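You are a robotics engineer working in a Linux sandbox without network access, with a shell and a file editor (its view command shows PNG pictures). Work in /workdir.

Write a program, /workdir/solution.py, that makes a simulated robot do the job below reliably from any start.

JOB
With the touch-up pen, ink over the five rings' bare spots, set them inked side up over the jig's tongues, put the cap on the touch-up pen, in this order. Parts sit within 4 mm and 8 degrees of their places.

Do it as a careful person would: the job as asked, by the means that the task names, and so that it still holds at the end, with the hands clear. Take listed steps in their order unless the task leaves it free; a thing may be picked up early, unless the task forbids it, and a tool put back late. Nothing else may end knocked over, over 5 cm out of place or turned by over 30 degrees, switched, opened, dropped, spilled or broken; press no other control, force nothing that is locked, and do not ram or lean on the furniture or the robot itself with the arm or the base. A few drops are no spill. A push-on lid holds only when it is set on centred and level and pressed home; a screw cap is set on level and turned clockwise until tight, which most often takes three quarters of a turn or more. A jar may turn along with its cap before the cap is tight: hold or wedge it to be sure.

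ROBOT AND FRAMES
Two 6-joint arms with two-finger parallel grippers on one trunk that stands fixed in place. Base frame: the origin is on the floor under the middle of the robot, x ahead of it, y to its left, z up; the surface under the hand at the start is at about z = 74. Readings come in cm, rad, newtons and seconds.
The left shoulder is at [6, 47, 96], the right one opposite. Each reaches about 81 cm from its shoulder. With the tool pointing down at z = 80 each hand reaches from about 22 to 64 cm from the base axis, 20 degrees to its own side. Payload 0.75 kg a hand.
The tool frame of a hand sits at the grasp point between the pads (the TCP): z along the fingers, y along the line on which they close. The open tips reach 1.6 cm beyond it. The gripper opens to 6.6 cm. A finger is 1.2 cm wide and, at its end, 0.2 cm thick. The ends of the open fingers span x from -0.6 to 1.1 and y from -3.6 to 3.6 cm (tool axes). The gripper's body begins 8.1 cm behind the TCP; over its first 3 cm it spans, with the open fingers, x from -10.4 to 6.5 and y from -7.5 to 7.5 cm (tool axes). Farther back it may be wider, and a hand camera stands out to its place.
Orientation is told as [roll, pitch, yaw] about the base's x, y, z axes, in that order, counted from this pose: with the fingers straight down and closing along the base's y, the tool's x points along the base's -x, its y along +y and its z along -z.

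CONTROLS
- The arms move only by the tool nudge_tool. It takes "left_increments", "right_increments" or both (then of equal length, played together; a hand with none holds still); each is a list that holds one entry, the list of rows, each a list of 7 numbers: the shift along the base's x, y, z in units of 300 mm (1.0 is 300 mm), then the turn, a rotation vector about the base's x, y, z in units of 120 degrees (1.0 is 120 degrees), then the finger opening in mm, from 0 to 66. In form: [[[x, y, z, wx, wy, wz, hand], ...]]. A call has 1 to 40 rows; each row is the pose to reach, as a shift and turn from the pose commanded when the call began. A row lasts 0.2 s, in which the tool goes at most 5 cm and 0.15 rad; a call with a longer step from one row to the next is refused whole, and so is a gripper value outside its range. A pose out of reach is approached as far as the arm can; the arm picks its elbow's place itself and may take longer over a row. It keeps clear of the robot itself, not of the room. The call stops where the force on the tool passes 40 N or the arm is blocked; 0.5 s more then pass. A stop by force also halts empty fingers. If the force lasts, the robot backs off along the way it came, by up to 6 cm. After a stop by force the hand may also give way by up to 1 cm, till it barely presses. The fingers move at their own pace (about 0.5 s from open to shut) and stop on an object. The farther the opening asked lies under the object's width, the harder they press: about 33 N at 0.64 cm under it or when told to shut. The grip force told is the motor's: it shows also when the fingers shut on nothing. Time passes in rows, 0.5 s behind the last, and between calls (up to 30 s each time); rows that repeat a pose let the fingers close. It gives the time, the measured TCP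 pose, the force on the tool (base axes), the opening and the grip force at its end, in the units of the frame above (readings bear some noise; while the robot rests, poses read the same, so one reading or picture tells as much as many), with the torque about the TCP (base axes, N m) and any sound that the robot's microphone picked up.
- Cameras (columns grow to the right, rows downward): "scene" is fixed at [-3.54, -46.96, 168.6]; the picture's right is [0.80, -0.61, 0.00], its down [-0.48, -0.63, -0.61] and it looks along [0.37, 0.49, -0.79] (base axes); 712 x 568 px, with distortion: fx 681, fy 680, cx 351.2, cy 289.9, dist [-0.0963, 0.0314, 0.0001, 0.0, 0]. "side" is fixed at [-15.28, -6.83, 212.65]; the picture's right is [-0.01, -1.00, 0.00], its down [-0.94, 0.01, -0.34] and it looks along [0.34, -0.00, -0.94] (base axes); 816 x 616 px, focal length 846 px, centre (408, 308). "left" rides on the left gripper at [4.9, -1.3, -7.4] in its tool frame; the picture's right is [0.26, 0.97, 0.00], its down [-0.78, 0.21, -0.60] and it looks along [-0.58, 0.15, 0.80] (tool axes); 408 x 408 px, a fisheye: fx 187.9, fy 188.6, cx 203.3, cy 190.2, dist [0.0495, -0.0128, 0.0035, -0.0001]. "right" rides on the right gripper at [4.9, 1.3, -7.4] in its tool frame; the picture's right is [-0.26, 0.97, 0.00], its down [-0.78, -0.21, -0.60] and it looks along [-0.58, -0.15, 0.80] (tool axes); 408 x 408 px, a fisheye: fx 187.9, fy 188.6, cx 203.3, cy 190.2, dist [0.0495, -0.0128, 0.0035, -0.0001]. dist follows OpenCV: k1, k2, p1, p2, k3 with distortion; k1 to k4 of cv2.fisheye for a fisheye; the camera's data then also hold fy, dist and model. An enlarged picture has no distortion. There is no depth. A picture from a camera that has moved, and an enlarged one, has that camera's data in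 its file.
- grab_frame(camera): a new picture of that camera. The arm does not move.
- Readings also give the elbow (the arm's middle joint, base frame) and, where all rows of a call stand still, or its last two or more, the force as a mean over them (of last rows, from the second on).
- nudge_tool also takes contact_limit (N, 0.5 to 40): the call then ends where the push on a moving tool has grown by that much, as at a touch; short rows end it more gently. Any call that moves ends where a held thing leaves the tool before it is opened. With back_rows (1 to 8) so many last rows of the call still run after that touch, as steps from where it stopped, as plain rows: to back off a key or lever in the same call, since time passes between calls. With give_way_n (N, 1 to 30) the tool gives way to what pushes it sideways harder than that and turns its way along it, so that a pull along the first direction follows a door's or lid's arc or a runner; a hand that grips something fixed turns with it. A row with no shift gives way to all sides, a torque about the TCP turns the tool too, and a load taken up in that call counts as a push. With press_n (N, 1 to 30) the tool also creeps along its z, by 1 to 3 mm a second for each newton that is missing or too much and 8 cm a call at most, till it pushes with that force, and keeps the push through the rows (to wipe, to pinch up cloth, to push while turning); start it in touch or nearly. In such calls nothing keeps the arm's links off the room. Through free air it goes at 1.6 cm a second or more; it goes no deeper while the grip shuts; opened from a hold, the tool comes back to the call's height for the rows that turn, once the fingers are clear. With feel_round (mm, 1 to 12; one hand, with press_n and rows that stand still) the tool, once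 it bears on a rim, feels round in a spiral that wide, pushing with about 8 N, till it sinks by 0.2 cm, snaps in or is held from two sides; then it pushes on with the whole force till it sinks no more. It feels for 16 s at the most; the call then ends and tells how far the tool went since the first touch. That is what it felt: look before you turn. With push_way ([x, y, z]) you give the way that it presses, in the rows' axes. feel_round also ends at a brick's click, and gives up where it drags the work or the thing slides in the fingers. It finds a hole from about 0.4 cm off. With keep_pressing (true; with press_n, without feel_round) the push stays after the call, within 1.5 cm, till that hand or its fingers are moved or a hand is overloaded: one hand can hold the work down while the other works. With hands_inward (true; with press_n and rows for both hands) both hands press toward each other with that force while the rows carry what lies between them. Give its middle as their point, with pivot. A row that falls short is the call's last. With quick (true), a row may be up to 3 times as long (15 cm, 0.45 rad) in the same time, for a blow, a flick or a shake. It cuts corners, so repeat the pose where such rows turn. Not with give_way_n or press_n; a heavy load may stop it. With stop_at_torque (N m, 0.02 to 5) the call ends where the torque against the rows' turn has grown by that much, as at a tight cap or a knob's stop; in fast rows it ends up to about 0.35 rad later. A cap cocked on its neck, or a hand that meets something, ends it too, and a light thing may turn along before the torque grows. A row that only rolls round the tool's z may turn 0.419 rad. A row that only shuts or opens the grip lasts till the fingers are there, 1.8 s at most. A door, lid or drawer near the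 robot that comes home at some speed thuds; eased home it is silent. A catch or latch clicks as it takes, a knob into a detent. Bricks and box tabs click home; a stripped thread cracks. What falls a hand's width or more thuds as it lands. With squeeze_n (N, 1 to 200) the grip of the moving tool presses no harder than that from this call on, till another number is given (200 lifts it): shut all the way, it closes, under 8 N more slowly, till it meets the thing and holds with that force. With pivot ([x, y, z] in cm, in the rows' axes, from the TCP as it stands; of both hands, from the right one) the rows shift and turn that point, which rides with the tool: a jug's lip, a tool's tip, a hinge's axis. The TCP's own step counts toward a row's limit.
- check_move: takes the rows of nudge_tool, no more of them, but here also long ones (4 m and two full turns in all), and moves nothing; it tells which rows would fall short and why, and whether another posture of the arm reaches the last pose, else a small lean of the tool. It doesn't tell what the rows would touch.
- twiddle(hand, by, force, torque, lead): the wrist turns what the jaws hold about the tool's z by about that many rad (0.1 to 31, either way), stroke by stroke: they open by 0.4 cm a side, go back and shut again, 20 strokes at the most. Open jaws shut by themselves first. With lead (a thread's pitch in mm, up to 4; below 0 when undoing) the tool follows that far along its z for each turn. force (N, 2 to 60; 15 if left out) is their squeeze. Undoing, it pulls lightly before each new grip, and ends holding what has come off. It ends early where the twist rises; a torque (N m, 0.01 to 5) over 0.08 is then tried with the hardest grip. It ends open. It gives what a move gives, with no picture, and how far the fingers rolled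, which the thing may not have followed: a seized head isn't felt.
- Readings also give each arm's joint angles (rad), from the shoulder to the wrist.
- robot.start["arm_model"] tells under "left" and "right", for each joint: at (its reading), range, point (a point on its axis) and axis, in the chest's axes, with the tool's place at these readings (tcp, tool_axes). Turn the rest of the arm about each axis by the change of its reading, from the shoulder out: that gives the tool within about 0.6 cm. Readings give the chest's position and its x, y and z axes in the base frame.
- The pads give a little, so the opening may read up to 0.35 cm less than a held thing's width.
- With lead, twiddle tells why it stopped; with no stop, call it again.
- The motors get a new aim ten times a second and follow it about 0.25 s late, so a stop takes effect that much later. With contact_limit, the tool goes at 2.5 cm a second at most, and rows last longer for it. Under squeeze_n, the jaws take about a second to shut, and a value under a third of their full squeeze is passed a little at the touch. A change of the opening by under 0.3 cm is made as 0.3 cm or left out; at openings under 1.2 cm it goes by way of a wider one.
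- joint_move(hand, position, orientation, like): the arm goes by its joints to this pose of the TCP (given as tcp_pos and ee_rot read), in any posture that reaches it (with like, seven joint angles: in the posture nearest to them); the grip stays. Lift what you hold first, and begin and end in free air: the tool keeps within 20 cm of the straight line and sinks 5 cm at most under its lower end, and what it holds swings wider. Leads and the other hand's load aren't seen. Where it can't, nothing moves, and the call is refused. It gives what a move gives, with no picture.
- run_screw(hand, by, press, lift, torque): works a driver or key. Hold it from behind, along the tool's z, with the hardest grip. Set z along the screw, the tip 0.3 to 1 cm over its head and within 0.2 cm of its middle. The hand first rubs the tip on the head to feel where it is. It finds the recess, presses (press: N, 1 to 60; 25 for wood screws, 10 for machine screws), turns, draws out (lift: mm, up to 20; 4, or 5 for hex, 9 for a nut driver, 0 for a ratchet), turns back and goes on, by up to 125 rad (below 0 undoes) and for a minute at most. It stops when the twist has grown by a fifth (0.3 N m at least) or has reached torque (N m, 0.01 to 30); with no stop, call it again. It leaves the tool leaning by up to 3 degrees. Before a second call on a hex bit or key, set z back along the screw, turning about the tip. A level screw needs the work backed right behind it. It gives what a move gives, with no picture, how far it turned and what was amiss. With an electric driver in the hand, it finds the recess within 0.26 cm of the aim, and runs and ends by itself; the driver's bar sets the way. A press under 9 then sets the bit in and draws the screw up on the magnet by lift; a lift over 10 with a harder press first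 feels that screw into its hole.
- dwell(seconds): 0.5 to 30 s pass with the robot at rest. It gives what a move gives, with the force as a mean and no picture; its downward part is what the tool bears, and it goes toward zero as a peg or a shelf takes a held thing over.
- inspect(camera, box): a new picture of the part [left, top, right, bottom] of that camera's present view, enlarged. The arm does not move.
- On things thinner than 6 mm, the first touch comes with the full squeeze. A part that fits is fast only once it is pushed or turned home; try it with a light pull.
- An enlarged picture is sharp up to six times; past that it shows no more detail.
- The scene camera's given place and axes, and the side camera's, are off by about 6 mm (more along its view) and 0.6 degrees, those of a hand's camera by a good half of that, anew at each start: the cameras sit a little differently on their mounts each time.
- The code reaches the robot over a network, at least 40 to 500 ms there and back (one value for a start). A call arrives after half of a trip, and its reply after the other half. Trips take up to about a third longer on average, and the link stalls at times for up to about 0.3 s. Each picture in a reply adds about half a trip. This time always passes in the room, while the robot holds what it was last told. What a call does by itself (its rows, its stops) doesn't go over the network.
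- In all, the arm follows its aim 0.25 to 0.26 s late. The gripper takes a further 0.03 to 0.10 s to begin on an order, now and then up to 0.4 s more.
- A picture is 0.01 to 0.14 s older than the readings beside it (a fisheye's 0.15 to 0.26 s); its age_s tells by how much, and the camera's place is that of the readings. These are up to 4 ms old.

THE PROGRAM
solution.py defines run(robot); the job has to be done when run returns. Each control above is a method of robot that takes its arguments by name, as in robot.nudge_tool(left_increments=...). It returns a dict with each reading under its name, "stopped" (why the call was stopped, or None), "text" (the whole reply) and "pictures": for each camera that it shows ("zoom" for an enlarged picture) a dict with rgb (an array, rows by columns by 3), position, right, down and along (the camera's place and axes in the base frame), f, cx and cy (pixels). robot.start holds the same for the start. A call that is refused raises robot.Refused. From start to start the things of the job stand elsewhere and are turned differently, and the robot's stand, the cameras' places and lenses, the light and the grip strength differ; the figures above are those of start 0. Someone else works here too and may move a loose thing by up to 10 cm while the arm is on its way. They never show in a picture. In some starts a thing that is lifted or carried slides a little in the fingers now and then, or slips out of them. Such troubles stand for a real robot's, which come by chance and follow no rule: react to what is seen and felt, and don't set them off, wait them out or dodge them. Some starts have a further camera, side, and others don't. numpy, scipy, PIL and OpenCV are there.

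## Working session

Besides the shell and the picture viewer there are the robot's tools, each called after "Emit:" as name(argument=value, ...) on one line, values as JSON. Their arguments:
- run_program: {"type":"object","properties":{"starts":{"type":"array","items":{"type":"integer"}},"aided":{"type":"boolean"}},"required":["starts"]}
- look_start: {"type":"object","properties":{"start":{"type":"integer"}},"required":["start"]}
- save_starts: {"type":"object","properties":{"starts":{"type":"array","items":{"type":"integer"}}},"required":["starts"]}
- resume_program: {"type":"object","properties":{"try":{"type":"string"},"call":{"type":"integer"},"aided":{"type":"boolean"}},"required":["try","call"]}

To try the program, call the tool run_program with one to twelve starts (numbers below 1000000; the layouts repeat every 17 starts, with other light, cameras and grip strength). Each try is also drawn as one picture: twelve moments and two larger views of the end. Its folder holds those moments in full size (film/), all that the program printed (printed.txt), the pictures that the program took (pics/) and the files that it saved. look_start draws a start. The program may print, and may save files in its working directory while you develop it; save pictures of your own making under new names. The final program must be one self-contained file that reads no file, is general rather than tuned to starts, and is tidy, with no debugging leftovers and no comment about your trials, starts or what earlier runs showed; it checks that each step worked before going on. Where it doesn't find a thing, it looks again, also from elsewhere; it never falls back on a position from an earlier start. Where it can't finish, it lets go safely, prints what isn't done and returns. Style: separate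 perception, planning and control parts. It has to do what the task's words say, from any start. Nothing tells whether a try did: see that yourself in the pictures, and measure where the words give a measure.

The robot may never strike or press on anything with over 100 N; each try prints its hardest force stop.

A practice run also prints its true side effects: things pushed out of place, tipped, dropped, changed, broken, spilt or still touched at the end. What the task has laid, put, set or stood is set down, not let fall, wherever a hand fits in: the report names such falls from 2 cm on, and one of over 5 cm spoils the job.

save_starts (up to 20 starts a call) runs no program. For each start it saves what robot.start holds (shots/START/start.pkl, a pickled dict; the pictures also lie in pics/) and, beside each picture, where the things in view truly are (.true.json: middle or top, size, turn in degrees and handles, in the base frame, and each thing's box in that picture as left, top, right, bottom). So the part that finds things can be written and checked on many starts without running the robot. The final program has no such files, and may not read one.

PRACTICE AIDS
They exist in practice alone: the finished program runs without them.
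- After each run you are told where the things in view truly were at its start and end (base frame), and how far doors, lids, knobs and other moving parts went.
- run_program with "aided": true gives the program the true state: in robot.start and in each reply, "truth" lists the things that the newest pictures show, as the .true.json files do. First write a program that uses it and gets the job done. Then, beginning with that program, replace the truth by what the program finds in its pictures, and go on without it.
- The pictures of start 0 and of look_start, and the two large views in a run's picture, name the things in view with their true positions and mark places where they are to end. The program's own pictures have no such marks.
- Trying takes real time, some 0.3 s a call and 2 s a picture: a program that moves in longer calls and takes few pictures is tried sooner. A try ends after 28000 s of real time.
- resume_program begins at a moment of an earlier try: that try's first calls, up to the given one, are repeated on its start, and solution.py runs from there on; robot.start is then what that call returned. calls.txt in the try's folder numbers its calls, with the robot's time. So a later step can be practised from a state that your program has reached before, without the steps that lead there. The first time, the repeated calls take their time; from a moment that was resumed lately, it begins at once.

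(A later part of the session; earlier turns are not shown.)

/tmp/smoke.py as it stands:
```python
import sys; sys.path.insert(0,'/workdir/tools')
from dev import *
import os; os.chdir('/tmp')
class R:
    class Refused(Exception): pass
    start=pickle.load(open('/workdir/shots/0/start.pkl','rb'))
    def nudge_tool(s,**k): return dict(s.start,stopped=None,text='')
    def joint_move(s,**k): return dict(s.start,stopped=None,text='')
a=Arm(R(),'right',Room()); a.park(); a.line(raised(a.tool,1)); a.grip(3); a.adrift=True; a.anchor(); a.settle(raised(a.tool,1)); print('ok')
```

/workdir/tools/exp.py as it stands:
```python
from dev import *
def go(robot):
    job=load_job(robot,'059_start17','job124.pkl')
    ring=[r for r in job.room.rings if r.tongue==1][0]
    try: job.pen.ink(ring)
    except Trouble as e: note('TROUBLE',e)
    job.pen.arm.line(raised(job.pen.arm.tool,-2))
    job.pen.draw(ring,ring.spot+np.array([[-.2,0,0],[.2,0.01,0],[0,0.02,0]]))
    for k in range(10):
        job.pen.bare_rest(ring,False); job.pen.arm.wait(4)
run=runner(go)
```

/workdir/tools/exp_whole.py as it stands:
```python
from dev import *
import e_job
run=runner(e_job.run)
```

```bash
cd /workdir; cp tools/exp_whole.py tools/exp.py; python /tmp/smoke.py; cat src/e_job.py
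```

```text
ok
from d_control import *  # DEV


# ======================================================================================
# The job
# ======================================================================================

class Lookout:
    """Finds the things with the hand cameras and keeps the room up to date."""

    # Heading and tilt in degrees, then the camera's distance back, height and shift along the jig.
    JIG_VIEWS = ((15, 10, 14, 32, 2), (55, 20, 16, 26, 8), (-10, 20, 16, 24, 10), (10, 35, 14, 20, 6),
                 (35, 5, 8, 26, 10), (85, 12, 8, 25, 12), (-30, 10, 10, 28, 14), (45, 35, 12, 17, 0),
                 (20, 15, 10, 18, 12), (60, 25, 14, 20, -4))
    # Slant and heading of the looks at a ring's face; dry ink shows only in some light.
    FACE_VIEWS = ((0.1, None), (0.5, 0.0), (0.5, 1.4), (0.5, -1.4), (0.4, 3.0), (0.8, None))

    def __init__(self, room, arms):
        self.room, self.arms = room, arms
        self.views = []

    def use(self, arm):
        for other in self.arms:
            if other is not arm:
                other.park()
        return arm

    def jig_view(self, arm, middle, heading, tilt, back, height, shift):
        tool = arm.planner.overlook(middle + (0, arm.side * shift, 0), -arm.side * np.radians(heading),
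                                    np.radians(tilt), back, height)
        if tool is None:
            return None
        arm.travel(tool)
        return arm.look()

    def first_sighting(self, arm):
        """Search for the jig with an arm that is not calibrated yet."""
        middles = [(x, y, TABLE) for x in (50, 40, 60) for y in (10, 22, -2, 34, -14)]
        if self.room.jig is None:
            guesses, looks = [], [(np.array(middle), self.JIG_VIEWS[0]) for middle in middles]
        else:
            guesses, looks = [self.room.jig], [(self.room.jig[:3, 3], spec) for spec in self.JIG_VIEWS]
        for middle, spec in looks:
            view = self.jig_view(arm, middle, *spec)
            fit = Jig.detect(view, guesses) if view else Fit(None)
            if fit.score > 0.82:
                return view, fit
        raise Trouble("the jig was not found")

    def calibrate(self, arm):
        """Calibrate an arm on the jig and its own fingertips; gives the pictures taken for it."""
        for each in self.arms:
            each.anchor()
        model = self.use(arm).model
        model.reset(self.room.jig)
        view, fit = self.first_sighting(arm)
        model.learn_jig(view.q, fit.pose, fit.covariance)
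        known, self.room.jig = self.room.jig, model.jig
        views = [view]
        for spec in self.JIG_VIEWS[1:]:
            view = self.jig_view(arm, model.jig[:3, 3], *spec)
            if view is None:
                continue
            views.append(view)
            if len(model.sightings) < 4:
                fit = Jig.detect(view, [model.jig])
            else:
                fit = Jig.fit(view, model.jig, np.r_[[0.5] * 3, [0.02] * 3], (8, 4, 2.5, 2))
            if fit.score > 0.75 and fit.count > 60:
                model.learn_jig(view.q, fit.pose, fit.covariance)
            if len(model.sightings) >= 5 and not model.tips:
                self.sight_fingers(arm)
        if len(model.sightings) < 6:
            self.room.jig = known
            raise Trouble(f"the {arm.hand} camera saw too little of the jig")
        self.room.jig = model.jig
        return [view.seen_from(model.tool(view.q), model.mount) for view in views]

    @staticmethod
    def sight_fingers(arm):
        view = arm.look(apply(arm.tool, box_corners((-1, -3.8, 0), (1, 3.8, Fingers.REACH))))
        fit = Fingers.locate(view)
        if fit.score > 0.75:
            arm.model.learn_tips(Fingers.TIPS, apply(inverse(view.tool) @ fit.pose, Fingers.TIPS))

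    def sweep(self, near, half=None):
        """Pictures of the table from above, beginning near a pose; with half, of squares twice as wide."""
        places = [flat_pose(x, self.room.jig[1, 3] + y, 0) for x in (31, 45, 59) for y in range(-48, 49, 16)]
        for place in sorted([near, *filter(self.room.open_table, places)], key=lambda p: distance(p, near)):
            point = np.r_[place[:2, 3], TABLE]
            costs = [(*arm.planner.viewpoint(point, 28, 10 * arm.width, arm.load, 0.2), arm) for arm in self.arms]
            cost, tool, arm = min(costs, key=lambda entry: entry[0] + entry[2].parked)
            if tool is not None:
                self.use(arm).travel(tool)
                yield arm.look(half and point + box_corners((-half, -half, 0), (half, half, 0)))

    def close_view(self, arm, place, corners, away, slant, facing=None):
        points = apply(place, corners)
        self.use(arm).travel(arm.planner.viewpoint(points.mean(0), away, 10 * arm.width, arm.load, slant, facing)[1])
        return arm.look(points)

    def nearest_arm(self, place):
        return min(self.arms, key=lambda arm: np.linalg.norm(arm.chain.shoulder - place[:3, 3]) + 8 * arm.parked)

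    def find_holder(self, views):
        """Take the holder from the first picture that shows it, checked by a close look."""
        for view in views:
            fit = Holder.detect(view)
            if fit.score > 0.75 and self.room.open_table(fit.pose):
                view = self.close_view(self.arms[1], fit.pose, Holder.CORNERS, 26, 0.45)
                fit = Holder.detect(view)
                if fit.score > 0.75:
                    self.room.holder = flat_pose(*fit.pose[:2, 3], yaw_of(fit.pose))
                    return
        raise Trouble("the pen holder was not found")

    def rings_in(self, view):
        return [fit.pose for fit in Ring.detect(view) if self.room.open_table(fit.pose)]

    def perched_in(self, view, near):
        """The poses of rings near a place that lie on something other than the table."""
        patches = [patch for patch in Ring.dark_patches(view) if distance(patch, near) < 2.5]
        fits = [Ring.detect_perched(view.without(*self.room.tongues_in(patch)), patch)
                for patch in patches or [flat_pose(*near[:2, 3], 0)]]
        note('  perched',[(round(f.score,2),round(Ring.highest(f.pose)-TABLE,2),round(np.degrees(np.arccos(f.pose[2,2])))) for f in fits])  # DEV
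        return [fit.pose for fit in fits
                if fit.score > 0.7 and fit.count > 50 and 0.8 < Ring.highest(fit.pose) - TABLE < 7]

    def examine(self, place, others=None):
        """A close look at a ring: a Part with its bare spot, or None if no ring lies there.

        Given the hulls of the other rings, it also reckons with one that is perched.
        """
        part = None
        for slant in (0.2, 0.5):
            view = self.close_view(self.nearest_arm(place), place, 1.7 * Ring.CORNERS, 18, slant)
            perched = [] if others is None else self.perched_in(view.without(*others), place)
            for seen in perched or self.rings_in(view):
                if distance(seen, place) < 2.5:
                    part = Part(seen, Ring.spot(view, seen), perched=bool(perched))
                    if part.spot is not None:
                        return part
        return part

    def find_rings(self, views):
        """Add the rings that the pictures show until there is one for each tongue."""
        rings = self.room.rings
        for group in views:
            places = [place for view in group for place in self.rings_in(view)]
            tried = []
            for place in sorted(places, key=lambda p: p[1, 3]):
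                known = tried + [ring.pose for ring in rings]
                if len(rings) < len(Jig.TONGUES) and all(distance(place, p) > 2.5 for p in known):
                    tried.append(place)
                    rings += filter(None, [self.examine(place)])
            if len(rings) == len(Jig.TONGUES):
                break
        gaps = [np.zeros(5) if r.spot is None else np.linalg.norm(Ring.SPOTS - r.spot[:2], axis=1) for r in rings]
        for k, tongue in zip(*linear_sum_assignment(np.reshape(gaps, (-1, 5)))):
            rings[k].tongue = tongue
        if len(rings) < len(Jig.TONGUES):
            raise Trouble("not all rings were found")

    def survey(self):
        """Calibrate each arm that is not yet, then find the holder and the rings."""
        room = self.room
        for arm in self.arms:
            if not arm.calibrated:
                self.views += self.calibrate(arm)
                arm.calibrated = True
        views, self.views = self.views, []
        right_end = room.jig @ pose((-10, -30, 0))
        if room.holder is None:
            self.find_holder(itertools.chain(views[::-1], self.sweep(right_end)))
        self.find_rings(itertools.chain([views], ([view] for view in self.sweep(right_end))))

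    def find_holder_again(self, arm):
        last, self.room.holder = self.room.holder, None
        try:
            arm.rise()
            self.find_holder(self.sweep(last))
        except Trouble:
            self.room.holder = last
            raise

    def find_pen(self, arm, near):
        """Search the table for the lying pen; close looks from two sides have to show it."""
        corners = box_corners((-1, -2.5, -2), (1, 2.5, Pen.LENGTH + 2))
        for view in self.sweep(near, 15):
            places = [fit.pose for fit in Pen.detect_lying(view) if self.room.open_table(fit.pose @ pose(8 * UP))]
            for place in places[:2]:
                for away, slant in ((24, 0.4), (20, 0.1)):
                    fits = [fit for fit in Pen.detect_lying(self.close_view(arm, place, corners, away, slant))
                            if fit.score > 0.45 and distance(fit.pose, place) < 3]
                    note('  lying pen',[(round(f.score,2),f.pose[:2,3]) for f in fits])  # DEV
                    if not fits:
                        break
                    place = fits[0].pose
                else:
                    self.room.pen_foot, self.room.pen_place = None, place
                    return
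        raise Trouble("the pen was not found again")

    def judge_seat(self, ring, view):
        """Note from a picture whether a ring rests on its seat, hangs on its tongue or is not there."""
        seat = self.room.seat(ring.tongue)
        fit = Ring.round_tongue(view, seat)
        miss = difference(fit.pose, seat)
        note('  sits %.2f %d'%(fit.score,fit.count),np.round(miss*[10,10,10,57,57,57],1))  # DEV
        ring.lost = fit.score < 0.8 or fit.count < 30 or np.linalg.norm(miss[:2]) > 0.6
        level = np.linalg.norm(miss[3:5]) < 0.06 and Ring.highest(fit.pose) < Ring.highest(seat) + 0.4
        rests = ring.inked and level and not ring.lost
        ring.seated_looks, ring.perched = rests * (ring.seated_looks + 1), not ring.lost and not rests
        if not ring.lost:
            ring.pose = seat if rests else fit.pose

    def check_seat(self, ring):
        seat = self.room.seat(ring.tongue)
        self.judge_seat(ring, self.close_view(self.nearest_arm(seat), seat, 1.6 * Ring.CORNERS, 16, 0.3))

    def check_face(self, ring):
        """Look from several sides for a tumbled ring's spot, inked or bare; one that shows none is upside down.

        The more often it has been turned over, the fainter a trace will do.
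        """
        arm, traces, faintest = self.nearest_arm(ring.pose), [0], 0.58 - 0.08 * max(ring.turns - 1, 0)
        arm.opening = Arm.OPEN
        for slant, facing in self.FACE_VIEWS:
            view = self.close_view(arm, ring.pose, 1.25 * Ring.CORNERS, 13, slant, facing)
            fit = Ring.track(view.without(*self.room.tongues_in(ring.pose)), ring.pose, 0.4)
            if fit.score > 0.7 and view.shows(apply(fit.pose, [ring.spot])).all():
                traces.append(Ring.spot_trace(view, fit.pose, ring.spot))
                note('  face %.2f %.2f'%(fit.score,traces[-1]),np.array([Ring.spot_trace(view, fit.pose, np.r_[s,Ring.THICK]) for s in Ring.SPOTS]),np.round(view.eye-fit.pose[:3,3]))  # DEV
            ring.upside_down = np.mean(sorted(traces)[-2:]) < faintest
            if not ring.upside_down:
                break
        if len(traces) < 3:
            ring.lost = True
            raise Trouble("a ring is not where it was")
        ring.tumbled = False
        if ring.upside_down and ring.seated_looks:
            ring.seated_looks, ring.perched = 0, True

    def find_ring_again(self, ring):
        """Search from a ring's last place outward for a ring that is not accounted for."""
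        room, tried = self.room, []
        if distance(ring.pose, room.seat(ring.tongue)) < 4:
            self.check_seat(ring)
        others = [other.pose for other in room.rings if other is not ring and not other.lost]
        hulls = [apply(other, Ring.CORNERS) for other in others]
        for view in self.sweep(ring.pose) if ring.lost else ():
            patches = [patch for patch in Ring.dark_patches(view.without(*hulls))
                       if room.open_table(patch) or room.on_jig(patch)]
            for place in sorted(self.rings_in(view) + patches, key=lambda p: distance(p, ring.pose)):
                if all(distance(place, p) > 2 for p in others + tried) and distance(place, room.holder) > 5:
                    tried.append(place)
                    part = self.examine(place, hulls)
                    if part and (part.spot is not None or ring.spot is not None):
                        return ring.found_as(part)
        if ring.lost:
            raise Trouble("a ring was not found again")


class PenWork:
    """Taking the pen, inking, capping and putting it back, all with one arm."""

    CAP_HOME = Holder.SOCKET - CappedPen.END

    def __init__(self, room, lookout, arm):
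        self.room, self.lookout, self.arm = room, lookout, arm
        self.kind, self.grip, self.first_grip, self.heading = Pen, None, PEN_GRIP, None
        self.capped, self.lost_at, self.nearer = False, None, 0.0
        self.presses = self.put_backs = self.searches = 0

    def hold(self, grip):
        self.grip, self.arm.load = grip, None if grip is None else pen_points(grip)

    @property
    def askew(self):
        """Whether the pen has slid or swung so far in the fingers that it should be taken anew."""
        return self.grip is not None and np.linalg.norm((self.grip - self.first_grip)[:3, 3]) > 1.2

    def check_hold(self):
        """Forget a pen that has left the fingers."""
        if self.grip is not None:
            self.arm.grip(0)
            if self.arm.width < 0.6:
                self.lost_at = self.arm.tool @ self.grip
                self.hold(None)
                if distance(self.lost_at, self.room.holder @ pose(Holder.HOLE)) < 2:
                    self.room.pen_foot = Holder.HOLE - self.kind.END

    def look(self, points=(), kinds=()):
        """An enlarged picture of some points and the pen's front; brings the grip up to date.

        The picture that it gives leaves the pen out. Given kinds, it tells which of them is held.
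        """
        arm, kinds = self.arm, kinds or [self.kind]
< truncated lines 300-599 >
... forget(self, height):
        below = self.arm.tool @ self.grip
        self.ring.pose, self.ring.perched = flat_pose(*below[:2, 3], yaw_of(below), height), False
        self.hold(None)

    def sight_lying(self, slack, least=0.6):
        ring = self.ring
        view = self.arm.look(apply(ring.pose, 1.3 * Ring.CORNERS)).without(*self.room.tongues_in(ring.pose))
        fit = Ring.track(view, ring.pose, slack, 0.05) if ring.perched else Ring.track(view, levelled(ring.pose), slack)
        note('  lying %.2f %d'%(fit.score,fit.count),np.round(10*difference(fit.pose,ring.pose),1))  # DEV
        if fit.score < least or fit.count < 25:
            ring.lost = True
            raise Trouble("a ring is not where it was")
        ring.pose = fit.pose

    def sight_held(self, points=(), low=False):
        """Bring the grip up to date; gives the picture, with the ring left out. A low ring may be round a tongue."""
        arm = self.arm
        view = arm.look(np.r_[apply(arm.tool @ self.grip, 1.1 * Ring.CORNERS), np.reshape(points, (-1, 3))])
        fit = Ring.track_held(view.without(*self.room.tongues_in(arm.tool @ self.grip) * low), self.grip)
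        note('  held %.2f %d'%(fit.score,fit.count),np.round(difference(fit.pose,view.tool @ self.grip)*[10,10,10,57,57,57],1),arm.width)  # DEV
        if fit.score < 0.6 or fit.count < 20:
            raise Trouble("the ring is not seen in the fingers")
        self.hold(inverse(view.tool) @ fit.pose)
        return view.without(apply(fit.pose, 1.08 * Ring.CORNERS))

    def pick(self, ring, planner, grip, opening, place):
        """Take a ring by two opposite sides, in order to bring it to a place or else to its tongue."""
        arm = self.lookout.use(next(arm for arm in self.lookout.arms if arm.planner is planner))
        self.arm, self.ring, self.place, self.tries, arm.opening = arm, ring, place, 0, opening
        arm.travel(ring.pose @ pose(3.0 * UP) @ inverse(grip))
        self.sight_lying(0.5)
        arm.line(ring.pose @ pose(1.1 * UP) @ inverse(grip))
        self.sight_lying(0.3, 0.5)
        arm.pinch(ring.pose @ inverse(grip), np.ptp(apply(grip, Ring.CORNERS)[:, 1]))
        self.hold(grip)
        self.taken_at, self.first_grip = place @ inverse(grip) if ring.perched else arm.tool, grip
        arm.line(raised(arm.tool, 2.0), 0.9)
        self.sight_held()

    def deliver(self):
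        self.tries += 1
        if self.tries > 3 or np.linalg.norm(difference(self.grip, self.first_grip)[3:]) > 0.3:
            self.give_back()
        elif self.place is None:
            self.seat()
        elif self.place[2, 2] < 0:
            self.topple()
        else:
            self.set_down()

    def give_back(self):
        """Lay the held ring down by touch alone: where it was taken, unless it was perched."""
        self.arm.travel(raised(self.taken_at, 4.0))
        self.arm.lower(Fingers.TIPS, apply(self.taken_at, Fingers.TIPS), 2.0, 0.2)
        self.ring.lost = True
        self.let_go(TABLE)

    def set_down(self):
        """Lay the held ring on the table."""
        arm, ring, place = self.arm, self.ring, self.place
        arm.travel(raised(place @ inverse(self.grip), 2.5))
        self.sight_held()
        arm.line(raised(place @ inverse(self.grip), 0.6))
        if not arm.lower(self.grip[:3, 3], place[:3, 3] - 0.8 * UP, 2.0, 0.15):
            self.tries = np.inf
            raise Trouble("the table was not felt under a ring")
        self.let_go(TABLE)
        self.sight_lying(0.5)
        ring.staged, ring.awkward, ring.failed_grips = True, False, []

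    def topple(self):
        """Stand the held ring on its end, leaning past upright, and let it tip over."""
        arm, ring, place = self.arm, self.ring, self.place
        arm.travel(raised(place @ inverse(self.first_grip), 2.5))
        arm.line(raised(place @ inverse(self.first_grip), 0.9))
        arm.lower(self.grip[:3, 3], place[:3, 3] - 0.8 * UP, 2.0, 0.15)
        note('  stands',np.round(difference(arm.tool@self.grip,place)*[10,10,10,57,57,57],1),'lean %.1f'%np.degrees(np.arcsin(-(arm.tool@self.grip)[2,2])),arm.force)  # DEV
        ring.lost, ring.tumbled, ring.turns = True, True, ring.turns + 1
        self.let_go(TABLE)

    def let_go(self, height):
        arm = self.arm
        arm.ease()
        self.forget(height)
        arm.grip(10 * arm.width + 12)
        arm.line(raised(arm.tool, 3.5), 0.9)

    def sight_seat(self):
        """The ring's seat and how the ring is held, from one picture."""
        room, tongue = self.room, self.ring.tongue
        view = self.sight_held(apply(room.jig, Jig.TONGUES[tongue] + box_corners((-4, -9, 0), (4, 9, 3))))
        fit = Jig.fit(view, room.jig, (0.2, 0.2, 0.1, 0.004, 0.004, 0.004), (8, 4, 2.5, 2))
        seat = fit.pose @ inverse(room.jig) @ room.seat(tongue)
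        note('  seat %.2f %d'%(fit.score,fit.count),np.round(10*difference(seat,room.seat(tongue)),1))  # DEV
        return seat if fit.score > 0.55 else room.seat(tongue)

    def seat(self):
        """Lower the held ring over its tongue till it rests on the posts."""
        arm, ring = self.arm, self.ring
        seat = self.room.seat(ring.tongue)
        _, tool = arm.planner.ring_at(seat, self.grip, 10 * arm.width, JIG_PARTS, SEAT_LEANS)
        arm.travel(tool if tool is None else raised(tool, 3.6))
        leaning = inverse(seat) @ tool @ self.grip
        over = Jig.TOP[2] - Jig.REST + 2 * np.linalg.norm(leaning[:2, 2])
        seat = self.sight_seat()
        arm.settle(raised(seat @ leaning @ inverse(self.grip), over + 1.6), 0.25, self.grip[:3, 3], 0.7, 0.03, 4)
        arm.lower(self.grip[:3, 3], seat[:3, 3] + (over + 0.5) * UP, 8.0, 0.3, True)
        seat = self.sight_seat()
        arm.settle(raised(seat @ leaning @ inverse(self.grip), over + 0.3), 0.08, self.grip[:3, 3], 0.25, 0.02)
        arm.lower(self.grip[:3, 3], seat[:3, 3] - 0.6 * UP, 3.0, 0.15)
        self.sight_held(low=True)
        miss = difference(arm.tool @ self.grip, seat)
        note('  down',np.round(miss*[10,10,10,57,57,57],1),arm.force)  # DEV
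        short, tilt = miss[2] - 2 * np.linalg.norm(leaning[:2, 2]), np.linalg.norm(miss[3:5])
        if (short > (0.4 if self.tries == 1 else Jig.SHOULDER[2] - Jig.REST + 0.1)
                or np.linalg.norm(miss[:2]) > 0.45 or tilt > 0.3):
            raise Trouble("a ring did not go down over its tongue")
        ring.lost = True
        self.let_go(seat[2, 3])
        self.lookout.judge_seat(ring, arm.look(apply(seat, 1.5 * Ring.CORNERS)))
        if not ring.seated_looks:
            raise Trouble("a ring does not rest on its seat")

    def poke(self, ring, point, height, pull=0.0):
        """Lower the shut fingertips on a point of a perched ring to a height, and pull them to the front."""
        self.ring, ring.pokes = ring, ring.pokes + 1
        step = -self.room.jig[:3, 0]
        goal = np.r_[apply(ring.pose, point)[:2], height]
        costs = [(*arm.planner.tips_on(goal, pull * step), arm) for arm in self.lookout.arms]
        _, tool, arm = min(costs, key=lambda entry: entry[0])
        self.arm, arm.opening = self.lookout.use(arm), 44.0
        arm.travel(tool if tool is None else raised(tool, 4.5))
        self.sight_lying(0.4)
        ring.lost, ring.tumbled, goal[:2] = True, ring.tumbled or pull > 0, apply(ring.pose, point)[:2]
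        arm.grip(0)
        over = np.r_[goal[:2], Ring.highest(ring.pose) + 0.6]
        arm.settle(shifted(tool, over - apply(tool, Fingers.TIPS)), 0.1, Fingers.TIPS, 0.3, 0.1)
        if arm.lower(Fingers.TIPS, goal, 5.0, 0.15):
            arm.ease()
        tool = arm.tool
        for gone in np.arange(1.0, pull + 1):
            arm.line(shifted(tool, gone * step), 0.6)
            if np.linalg.norm(arm.force) > 15:
                break
        arm.rise()
        arm.grip(44)


class Job:
    """Does whichever step the state of things asks for, and tries again after trouble."""

    MOST_STEPS, MOST_TROUBLES, MOST_IN_A_ROW, MOST_WITH_A_RING = 200, 45, 12, 10

    def __init__(self, robot):
        self.room = Room()
        self.arms = [Arm(robot, hand, self.room) for hand in HANDS]
        self.lookout = Lookout(self.room, self.arms)
        self.pen = PenWork(self.room, self.lookout, self.arms[1])
        self.hands = RingWork(self.room, self.lookout)

    @property
    def planners(self):
        return [arm.planner for arm in self.arms]

    def fetch(self, ring, purpose=None):
        """Pick a ring up for its next stage: its tongue, or a better place on the table."""
        plan = plan_carry(self.room, self.planners, ring, purpose)
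        if plan is None:
            ring.lost = True
            raise Trouble("a ring is out of reach")
        planner, number, place = plan
        note('  plan',ring.tongue,planner is self.arms[0].planner and 'left' or 'right',number,None if place is None else place[:2,3])  # DEV
        ring.failed_grips.append(number)
        self.hands.pick(ring, planner, *Planner.GRIPS[number][1:], place)

    def turn_over(self, ring):
        """Turn a ring that lies upside down, or first carry it to where there is room for that."""
        def turning_cost(place, roughly):
            return min(min(planner.turning_costs(place, ring, roughly)) for planner in self.planners)

        plan = plan_turn(self.planners, ring)
        note('  turn',plan and (plan[0] is self.arms[0].planner and 'left' or 'right',plan[3][:3,3],plan[3][:3,2]))  # DEV
        if plan is None:
            self.fetch(ring, turning_cost)
        else:
            self.hands.pick(ring, *plan)

    def take_down(self, ring):
        """Press a ring that hangs on its tongue home. Else carry it to the table, or first pull it free."""
        seat = self.room.seat(ring.tongue)
        if ring.inked and not ring.upside_down and ring.pokes < 3 and distance(ring.pose, seat) < 0.6:
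            return self.hands.poke(ring, tamping_point(ring), seat[2, 3] + Ring.THICK + 0.15)
        if ring.pokes > 8:
            ring.troubles = self.MOST_WITH_A_RING
        elif min(planner.taking_costs(ring).min() for planner in self.planners) < 3 * DETOUR:
            self.fetch(ring, None if ring.inked else self.pen.arm.planner.inking_cost)
        else:
            height = max(ring.pose[2, 3] - 0.7, TABLE + Jig.HEIGHT + 0.4)
            self.hands.poke(ring, np.zeros(3), height, max(apply(inverse(seat), ring.pose[:3, 3])[0] + 5, 3))

    def stage(self, ring):
        """See to it that a ring lies where the pen reaches it."""
        pen = self.pen
        if not ring.awkward and pen.arm.planner.inking_cost(ring.pose) <= DETOUR + 1:
            ring.staged = True
        elif pen.grip is not None:
            pen.put_back()
        else:
            self.fetch(ring, pen.arm.planner.inking_cost)

    def next_step(self):
        """The next step and what it works on; empty when the job is done."""
        room, pen = self.room, self.pen
        if len(room.rings) < len(Jig.TONGUES):
            return self.lookout.survey,
        if self.hands.grip is not None:
            return self.hands.deliver,
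        if pen.lost_at is not None:
            return pen.find_again,
        if room.pen_place is not None:
            return pen.take_up,
        if pen.askew and pen.kind is Pen:
            return pen.put_back,
        rings = [ring for ring in room.rings if ring.troubles < self.MOST_WITH_A_RING]
        rings.sort(key=lambda ring: ring.troubles)
        for ring in rings:
            if ring.lost or ring.spot is None:
                ring.lost = True
                return self.lookout.find_ring_again, ring
        for ring in rings:
            if ring.perched or ring.tumbled or ring.upside_down:
                work = self.take_down if ring.perched else self.lookout.check_face if ring.tumbled else self.turn_over
                return (work, ring) if pen.grip is None else (pen.put_back,)
        bare = sorted((ring for ring in rings if not ring.inked), key=lambda ring: ring.clean_looks)
        for ring in bare:
            if not ring.staged:
                return self.stage, ring
        if bare:
            return (pen.take_to_ink,) if pen.grip is None else (pen.ink, bare[0])
        for ring in sorted(rings, key=lambda ring: ring.seated_looks):
            if not ring.seated:
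                work = self.lookout.check_seat if ring.seated_looks else self.fetch
                return (work, ring) if pen.grip is None else (pen.put_back,)
        if not pen.capped:
            return (pen.take_to_cap,) if pen.grip is None else (pen.cap,)
        return () if pen.grip is None else (pen.put_back,)

    def recover(self):
        """Find out what the hands still hold and bring them into free air."""
        self.hands.check_hold()
        self.pen.check_hold()
        for arm in self.arms:
            if not arm.parked:
                arm.rise()
                arm.anchor()

    def work(self):
        troubles = in_a_row = 0
        for _ in range(self.MOST_STEPS):
            step = ()
            try:
                if in_a_row:
                    self.recover()
                step = self.next_step()
                if not step or troubles > self.MOST_TROUBLES or in_a_row > self.MOST_IN_A_ROW:
                    return
                self.log(step)  # DEV
                step[0](*step[1:])
                in_a_row = 0
            except SETBACKS as trouble:
                print(f"Trying again: {trouble}.")
                note('TROUBLE',trouble,[f.name for f in __import__('traceback').extract_tb(trouble.__traceback__)][1:])  # DEV
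                troubles, in_a_row = troubles + 1, in_a_row + 1
                for ring in step[1:]:
                    ring.troubles += 1

    def finish(self):
        """Empty the hands, park the arms and tell what is left undone."""
        pen, rings = self.pen, self.room.rings
        for release in (pen.put_back, pen.put_back, pen.give_up, pen.give_up):
            try:
                self.recover()
                if self.hands.grip is not None:
                    self.hands.give_back()
                if pen.grip is not None:
                    release()
                for arm in self.arms:
                    arm.park()
                break
            except SETBACKS as trouble:
                print(f"While clearing up: {trouble}.")
        bare = len(Jig.TONGUES) - sum(ring.inked for ring in rings)
        loose = len(Jig.TONGUES) - sum(ring.seated for ring in rings)
        faults = {f"{bare} rings not inked": bare, f"{loose} rings not on the jig": loose,
                  "the pen not capped": not pen.capped,
                  "the pen not in its holder": self.room.pen_foot is None or pen.lost_at is not None}
        undone = [text for text, fault in faults.items() if fault]
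        print("Not done: " + ", ".join(undone) + "." if undone else "Done.")


def run(robot):
    job = Job(robot)
    try:
        job.work()
    finally:
        job.finish()
```

Emit:
run_program(starts=[100,101,102,103,107,109], aided=true)

```text
start 100: the program ran to its end; ended at 1052 s after 840 calls; force stops 0; side effects: none; picture: runs/064_start100/film.png
truly, at the start (base frame, cm): touch-up pen middle [37.7, -33.6, 81.7], turned -90.0 degrees; drying jig middle [53.4, -1.0, 75.5], turned -90.0 degrees; coated ring middle [39.9, 5.8, 74.2], turned 176.0 degrees; coated ring middle [32.0, 1.2, 74.2], turned -149.0 degrees; coated ring middle [57.8, 24.5, 74.2], turned -65.0 degrees; coated ring middle [44.0, -4.6, 74.2], turned -92.0 degrees; coated ring middle [42.1, -17.2, 74.2], turned -169.0 degrees; pen cap middle [37.8, -27.5, 76.5], turned -90.0 degrees; pen holder middle [37.8, -30.3, 77.3], turned -90.0 degrees
truly, at the end (base frame, cm): touch-up pen middle [37.9, -33.5, 82.6], turned -87.0 degrees; drying jig middle [53.4, -1.0, 75.5], turned -90.0 degrees; coated ring middle [53.7, 14.1, 76.0], turned -90.0 degrees; coated ring middle [53.6, 6.6, 76.0], turned -91.0 degrees; coated ring middle [53.6, -1.0, 76.0], turned -90.0 degrees; coated ring middle [53.7, -8.6, 76.0], turned -90.0 degrees; coated ring middle [53.7, -16.2, 76.0], turned -90.0 degrees; pen cap middle [37.9, -33.5, 76.6], turned -89.0 degrees; pen holder middle [37.9, -30.3, 77.3], turned -90.0 degrees; ring bundle middle [49.7, -69.0, 76.1], turned -75.0 degrees
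Done.

start 101: the program ran to its end; ended at 1058 s after 924 calls; force stops 0; side effects: none; picture: runs/064_start101/film.png
truly, at the start (base frame, cm): touch-up pen middle [48.2, -31.7, 81.7], turned -67.0 degrees; drying jig middle [53.3, -1.0, 75.5], turned -90.0 degrees; coated ring middle [45.9, 29.0, 74.2], turned -78.0 degrees; coated ring middle [33.0, -15.5, 74.2], turned 16.0 degrees; coated ring middle [38.0, -3.4, 74.2], turned 112.0 degrees; coated ring middle [40.7, 13.3, 74.2], turned 111.0 degrees; coated ring middle [37.2, -36.7, 74.2], turned -99.0 degrees; pen cap middle [45.9, -26.0, 76.5], turned -67.0 degrees; pen holder middle [47.0, -28.7, 77.3], turned -67.0 degrees
truly, at the end (base frame, cm): touch-up pen middle [48.2, -31.4, 82.6], turned -75.0 degrees; drying jig middle [53.3, -1.0, 75.5], turned -90.0 degrees; coated ring middle [53.7, 14.2, 76.0], turned -90.0 degrees; coated ring middle [53.6, 6.6, 76.0], turned -90.0 degrees; coated ring middle [53.7, -1.1, 76.0], turned -90.0 degrees; coated ring middle [53.7, -8.6, 76.0], turned -90.0 degrees; coated ring middle [53.6, -16.2, 76.0], turned -90.0 degrees; raw slider middle [38.9, 69.5, 76.5], turned -90.0 degrees; raw rectangle ring middle [43.2, 69.5, 76.5], turned -90.0 degrees; raw d-ring middle [47.5, 69.5, 76.6], turned -90.0 degrees; ring bundle middle [49.6, -69.0, 76.1], turned -75.0 degrees; pen cap middle [48.3, -31.4, 76.7], turned -67.0 degrees; pen holder middle [47.0, -28.6, 77.3], turned -66.0 degrees; casting holder middle [49.6, 69.5, 74.8], turned -90.0 degrees; raw rectangle ring middle [51.8, 69.5, 76.5], turned -90.0 degrees; raw slider middle [56.1, 69.5, 76.5], turned -90.0 degrees
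Trying again: a ring does not rest on its seat.
Trying again: a ring did not go down over its tongue.
Done.

start 102: the program ran to its end; ended at 861 s after 722 calls; force stops 0; side effects: none; picture: runs/064_start102/film.png
truly, at the start (base frame, cm): touch-up pen middle [40.3, -33.3, 81.7], turned -101.0 degrees; drying jig middle [43.4, 4.0, 75.5], turned -90.0 degrees; coated ring middle [32.3, 22.8, 74.2], turned -115.0 degrees; coated ring middle [33.3, -17.9, 74.2], turned -4.0 degrees; coated ring middle [33.6, 5.6, 74.2], turned 152.0 degrees; coated ring middle [26.1, -3.2, 74.2], turned -51.0 degrees; coated ring middle [26.0, -19.6, 74.2], turned -13.0 degrees; pen holder middle [41.1, -30.1, 77.3], turned -101.0 degrees; pen cap middle [41.6, -27.2, 76.5], turned -101.0 degrees; lot basket middle [69.6, -38.0, 77.5], turned -86.0 degrees; drying leaflet middle [65.4, 16.4, 87.3], turned -97.0 degrees; ring bundle middle [39.7, -64.0, 76.1], turned -75.0 degrees
truly, at the end (base frame, cm): touch-up pen middle [40.5, -33.1, 82.6], turned -102.0 degrees; drying jig middle [43.4, 4.0, 75.5], turned -90.0 degrees; coated ring middle [43.6, 19.2, 76.0], turned -90.0 degrees; coated ring middle [43.6, 11.6, 76.0], turned -91.0 degrees; coated ring middle [43.7, 3.9, 76.0], turned -90.0 degrees; coated ring middle [43.7, -3.6, 76.0], turned -90.0 degrees; coated ring middle [43.6, -11.2, 76.0], turned -90.0 degrees; ring bundle middle [39.7, -64.0, 76.1], turned -75.0 degrees; pen cap middle [40.5, -33.1, 76.6], turned -103.0 degrees; pen holder middle [41.1, -30.1, 77.3], turned -101.0 degrees; raw rectangle ring middle [41.8, 74.5, 76.5], turned -90.0 degrees; casting holder middle [39.6, 74.5, 74.8], turned -90.0 degrees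; tray left inner wall middle [37.6, -76.7, 74.1], turned to 0.0 degrees (shut 90.0, open 0.0); raw slider middle [46.1, 74.5, 76.5], turned -90.0 degrees; tray left wall top middle [37.6, -79.5, 74.1], turned to 0.0 degrees (shut 90.0, open 0.0); raw rectangle ring middle [50.4, 74.5, 76.5], turned -90.0 degrees
truly, parts that move: tray left inner wall turns from 90 (shut) to 0 (open) degrees: 0 at the start, 0 to 0 on the way, 0 at the end; tray left wall top turns from 90 (shut) to 0 (open) degrees: 0 at the start, 0 to 0 on the way, 0 at the end; tray left front ear turns from 90 (shut) to 0 (open) degrees: 0 at the start, 0 to 0 on the way, 0 at the end; tray left outer wall turns from 90 (shut) to 0 (open) degrees: 0 at the start, 0 to 0 on the way, 0 at the end
Done.

start 103: the program ran to its end; ended at 1123 s after 895 calls; force stops 0; side effects: none; picture: runs/064_start103/film.png
truly, at the start (base frame, cm): touch-up pen middle [30.6, -14.6, 81.7], turned -74.0 degrees; drying jig middle [48.4, 19.0, 75.5], turned -90.0 degrees; coated ring middle [30.6, 39.0, 74.2], turned -63.0 degrees; coated ring middle [41.0, 45.7, 74.2], turned 62.0 degrees; coated ring middle [38.5, 22.5, 74.2], turned -70.0 degrees; coated ring middle [27.1, 9.7, 74.2], turned 57.0 degrees; coated ring middle [41.7, 4.4, 74.2], turned 115.0 degrees; pen cap middle [29.0, -8.6, 76.5], turned -74.0 degrees; pen holder middle [29.8, -11.4, 77.3], turned -74.0 degrees
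truly, at the end (base frame, cm): touch-up pen middle [30.6, -14.4, 82.6], turned -78.0 degrees; drying jig middle [48.4, 19.0, 75.5], turned -90.0 degrees; coated ring middle [48.6, 34.1, 76.0], turned -90.0 degrees; coated ring middle [48.7, 26.6, 76.0], turned -90.0 degrees; coated ring middle [48.7, 19.0, 76.0], turned -90.0 degrees; coated ring middle [48.7, 11.4, 76.0], turned -90.0 degrees; coated ring middle [48.6, 3.7, 76.0], turned -90.0 degrees; ring bundle middle [44.6, -49.0, 76.1], turned -75.0 degrees; tray left front ear middle [33.5, -67.2, 74.1], turned to 0.0 degrees (shut 90.0, open 0.0); tray left inner wall middle [42.6, -61.7, 74.1], turned to 0.0 degrees (shut 90.0, open 0.0); tray left wall top middle [42.6, -64.5, 74.1], turned to 0.0 degrees (shut 90.0, open 0.0); tray left outer wall middle [42.6, -67.3, 74.1], turned to 0.0 degrees (shut 90.0, open 0.0); tray front wall middle [33.4, -80.0, 74.1], turned to 0.0 degrees (shut 90.0, open 0.0); tray left back ear middle [51.6, -67.2, 74.1], turned to 0.0 degrees (shut 90.0, open 0.0); tray middle [42.6, -80.0, 74.1], turned -90.0 degrees
truly, parts that move: tray left front ear turns from 90 (shut) to 0 (open) degrees: 0 at the start, 0 to 0 on the way, 0 at the end; tray left inner wall turns from 90 (shut) to 0 (open) degrees: 0 at the start, 0 to 0 on the way, 0 at the end; tray left wall top turns from 90 (shut) to 0 (open) degrees: 0 at the start, 0 to 0 on the way, 0 at the end; tray left outer wall turns from 90 (shut) to 0 (open) degrees: 0 at the start, 0 to 0 on the way, 0 at the end; tray left back ear turns from 90 (shut) to 0 (open) degrees: 0 at the start, 0 to 0 on the way, 0 at the end; tray front wall turns from 90 (shut) to 0 (open) degrees: 0 at the start, 0 to 0 on the way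, 0 at the end
Done.

start 107: the program ran to its end; ended at 940 s after 810 calls; force stops 0; side effects: none; picture: runs/064_start107/film.png
truly, at the start (base frame, cm): touch-up pen middle [34.0, -22.4, 81.7], turned -74.0 degrees; drying jig middle [48.4, 14.0, 75.5], turned -90.0 degrees; coated ring middle [35.8, 33.3, 74.2], turned 127.0 degrees; coated ring middle [28.6, 17.0, 74.2], turned 176.0 degrees; coated ring middle [33.2, -8.5, 74.2], turned -12.0 degrees; coated ring middle [30.0, 6.5, 74.2], turned 142.0 degrees; coated ring middle [55.3, -13.9, 74.2], turned -147.0 degrees; pen cap middle [32.4, -16.4, 76.5], turned -74.0 degrees; pen holder middle [33.2, -19.2, 77.3], turned -74.0 degrees; drying leaflet middle [73.5, 10.0, 87.3], turned -100.0 degrees
truly, at the end (base frame, cm): touch-up pen middle [34.0, -22.0, 82.6], turned -76.0 degrees; drying jig middle [48.4, 14.0, 75.5], turned -90.0 degrees; coated ring middle [48.6, 29.2, 76.0], turned -90.0 degrees; coated ring middle [48.6, 21.5, 76.0], turned -90.0 degrees; coated ring middle [48.7, 14.0, 76.0], turned -89.0 degrees; coated ring middle [48.7, 6.4, 76.0], turned -90.0 degrees; coated ring middle [48.6, -1.2, 76.0], turned -90.0 degrees; ring bundle middle [44.7, -54.0, 76.1], turned -75.0 degrees; tray left inner wall middle [42.6, -66.7, 74.1], turned to 0.0 degrees (shut 90.0, open 0.0); tray left front ear middle [33.5, -72.2, 74.1], turned to 0.0 degrees (shut 90.0, open 0.0); tray left wall top middle [42.6, -69.5, 74.1], turned to 0.0 degrees (shut 90.0, open 0.0); tray left outer wall middle [42.6, -72.3, 74.1], turned to 0.0 degrees (shut 90.0, open 0.0); pen cap middle [34.0, -21.9, 76.7], turned -75.0 degrees; pen holder middle [33.2, -19.0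, 77.3], turned -74.0 degrees; tray left back ear middle [51.7, -72.2, 74.1], turned to 0.0 degrees (shut 90.0, open 0.0); raw slider middle [33.9, 84.5, 76.5], turned -90.0 degrees
truly, parts that move: tray left inner wall turns from 90 (shut) to 0 (open) degrees: 0 at the start, 0 to 0 on the way, 0 at the end; tray left front ear turns from 90 (shut) to 0 (open) degrees: 0 at the start, 0 to 0 on the way, 0 at the end; tray left wall top turns from 90 (shut) to 0 (open) degrees: 0 at the start, 0 to 0 on the way, 0 at the end; tray left outer wall turns from 90 (shut) to 0 (open) degrees: 0 at the start, 0 to 0 on the way, 0 at the end; tray left back ear turns from 90 (shut) to 0 (open) degrees: 0 at the start, 0 to 0 on the way, 0 at the end; tray front wall turns from 90 (shut) to 0 (open) degrees: 0 at the start, 0 to 0 on the way, 0 at the end
Trying again: a ring is not where it was.
Done.

start 109: the program ran to its end; ended at 1005 s after 856 calls; force stops 0; side effects: none; picture: runs/064_start109/film.png
truly, at the start (base frame, cm): touch-up pen middle [49.9, -22.7, 81.7], turned -56.0 degrees; drying jig middle [48.4, 9.0, 75.5], turned -90.0 degrees; coated ring middle [39.9, 18.9, 74.2], turned -36.0 degrees; coated ring middle [26.4, 6.3, 74.2], turned -116.0 degrees; coated ring middle [26.8, 29.3, 74.2], turned 132.0 degrees; coated ring middle [42.8, 39.0, 74.2], turned 18.0 degrees; coated ring middle [36.8, 0.5, 74.2], turned -33.0 degrees; pen cap middle [46.5, -17.6, 76.5], turned -56.0 degrees; pen holder middle [48.2, -19.9, 77.3], turned -56.0 degrees
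truly, at the end (base frame, cm): touch-up pen middle [49.6, -22.9, 82.6], turned -53.0 degrees; drying jig middle [48.4, 9.0, 75.5], turned -90.0 degrees; coated ring middle [48.7, 24.2, 76.0], turned -90.0 degrees; coated ring middle [48.7, 16.6, 76.0], turned -90.0 degrees; coated ring middle [48.6, 9.0, 76.0], turned -91.0 degrees; coated ring middle [48.7, 1.3, 76.0], turned -90.0 degrees; coated ring middle [48.6, -6.2, 76.0], turned -90.0 degrees; ring bundle middle [44.7, -59.0, 76.1], turned -75.0 degrees; tray left inner wall middle [42.6, -71.7, 74.1], turned to 0.0 degrees (shut 90.0, open 0.0); raw slider middle [33.9, 79.5, 76.5], turned -90.0 degrees; tray left front ear middle [33.5, -77.2, 74.1], turned to 0.0 degrees (shut 90.0, open 0.0); tray left wall top middle [42.6, -74.5, 74.1], turned to 0.0 degrees (shut 90.0, open 0.0); raw rectangle ring middle [38.2, 79.5, 76.5], turned -90.0 degrees; raw d-ring middle [42.5, 79.5, 76.6], turned -90.0 degrees; tray left outer wall middle [42.6, -77.3, 74.1], turned to 0.0 degrees (shut 90.0, open 0.0); raw rectangle ring middle [46.8, 79.5, 76.5], turned -90.0 degrees
truly, parts that move: tray left inner wall turns from 90 (shut) to 0 (open) degrees: 0 at the start, 0 to 0 on the way, 0 at the end; tray left front ear turns from 90 (shut) to 0 (open) degrees: 0 at the start, 0 to 0 on the way, 0 at the end; tray left wall top turns from 90 (shut) to 0 (open) degrees: 0 at the start, 0 to 0 on the way, 0 at the end; tray left outer wall turns from 90 (shut) to 0 (open) degrees: 0 at the start, 0 to 0 on the way, 0 at the end; tray left back ear turns from 90 (shut) to 0 (open) degrees: 0 at the start, 0 to 0 on the way, 0 at the end
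Done.
```

```bash
cd /workdir; ls runs/064_start101 | head -30; grep -n -B12 -A10 TROUBLE runs/064_start101/notes.txt | cut -c1-170 | head -90
```

```text
calls.txt
film
film.png
job100.pkl
job115.pkl
job125.pkl
job137.pkl
job200.pkl
job234.pkl
job280.pkl
job303.pkl
job328.pkl
job333.pkl
job338.pkl
job343.pkl
job348.pkl
job353.pkl
job415.pkl
job431.pkl
job460.pkl
job480.pkl
job492.pkl
job509.pkl
job546.pkl
job566.pkl
job568.pkl
job582.pkl
job627.pkl
job647.pkl
job677.pkl
348-      low [ 0.9 -0.1 12.1] 1.1 [ 0.1 -0.2  0.8]
349-      low [ 0.7  0.  10.9] 0.6 [ 0.2 -0.2  0.7]
350-      low [-0.  -0.1  9.2] 3.0 [0.1 0.1 0.9]
351-      low [-0.1  0.3  8.5] 2.6 [0.2 0.1 0.8]
352-      low [0.3 0.1 7.9] 3.2 [0.2 0.1 0.9]
353-      low [0.5 0.3 8.2] 4.7 [0.3 0.1 0.9]
354-      low [0.7 0.7 7.3] 3.0 [0.3 0.  1. ]
355-      low [0.3 0.8 7.1] 5.3 [ 0.2 -0.   1.1]
356-      low [0.7 0.7 7.4] 7.3 [ 0.1 -0.2  1.2]
357-  held 0.95 60 [-0.4 -0.  -0.1 -0.   0.1 -0.3] 5.1
358-  down [0.4 0.6 1.3 0.2 0.7 0.3] [1.  2.5 7.3]
359-  sits 1.00 78 [0.9 1.1 4.6 0.4 0.4 0.7]
360:TROUBLE a ring does not rest on its seat ['deliver', 'seat']
361-STEP take_down 2 t 650.1 look 112 call 546
362-  lying 1.00 88 [-1.   0.2 -3.4 -0.1  0.1  0. ]
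363-      low [ 0.1 -0.3  4.6] 0.3 [-0. -0. -0.]
364-      low [ 0.4 -0.   4.8] 0.5 [ 0.1 -0.1 -0. ]
365-      low [0.7 0.7 5.2] 1.4 [ 0.3 -0.2 -0.1]
366-      low [-1.3 -0.2  4.1] 0.3 [-0.2  0.2  0. ]
367-      low [0.5 1.6 5.5] 0.9 [ 0.4 -0.4 -0. ]
368-      low [ 2.2 -0.5  5.3] 0.6 [ 0.2 -0.4 -0.1]
369-      low [-0.3 -0.7  3.1] 0.2 [-0.1  0.2 -0.1]
370-      low [-2.2  0.5  0.1] 1.4 [-0.2  0.2 -0.1]
--
437-      low [ 1.3 -0.3 20.8] 0.1 [-0.2 -0.4 -0.2]
438-      low [ 0.1  0.2 19.5] 1.0 [-0.  -0.  -0.1]
439-      low [ 2.1 -0.  19.6] 0.9 [-0.1 -0.5  0.2]
440-      low [-0.5 -0.2 18.9] 0.1 [ 0.1 -0.  -0. ]
441-      low [-0.7 -0.3 17. ] 0.7 [-0.  -0.1  0.1]
442-      low [-0.3 -0.5 17.1] 1.4 [-0.1 -0.2  0.2]
443-      low [-0.2 -0.4 15.9] 0.7 [-0.1 -0.2  0.2]
444-      low [ 0.8 -0.4 15.4] 0.9 [-0.1 -0.5  0.2]
445-      low [ 0.5 -0.6 14.9] 2.1 [-0.1 -0.4  0.3]
446-      low [ 0.2 -1.7 14.9] 4.7 [-0.2 -0.6 -0. ]
447-  held 1.00 78 [-0.2  0.3  0.2  0.1  0.   0.2] 3.38
448-  down [ 0.1 -1.4  9.1 -0.1 -0.6  0. ] [0.  0.2 4.7]
449:TROUBLE a ring did not go down over its tongue ['deliver', 'seat']
450-STEP deliver t 784.4 look 127 call 677
451-  held 0.98 96 [ 0.1 -0.2  0.   0.3 -0.2  0. ] 3.38
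452-  seat 0.81 117 [-0.5  0.8  0.6  0.   0.   0. ]
453-      low [ 0.1 -0.2  9.7] -0.1 [ 0.2  0.5 -0.1]
454-      low [ 0.7 -0.   9.1] 0.9 [ 0.2  0.4 -0.1]
455-      low [1.2 1.1 5.7] 0.9 [0.3 0.4 0. ]
456-      low [0.5 1.8 2.9] 1.4 [0.4 0.4 0.2]
457-      low [-0.2 -0.1  0.1] 0.9 [0.3 0.2 0.1]
458-  held 0.86 83 [ 0.1 -0.1 -0.2 -0.3  0.1 -0.1] 3.38
459-  seat 0.82 125 [ 0.1 -0.5  0.1  0.  -0.   0. ]
```

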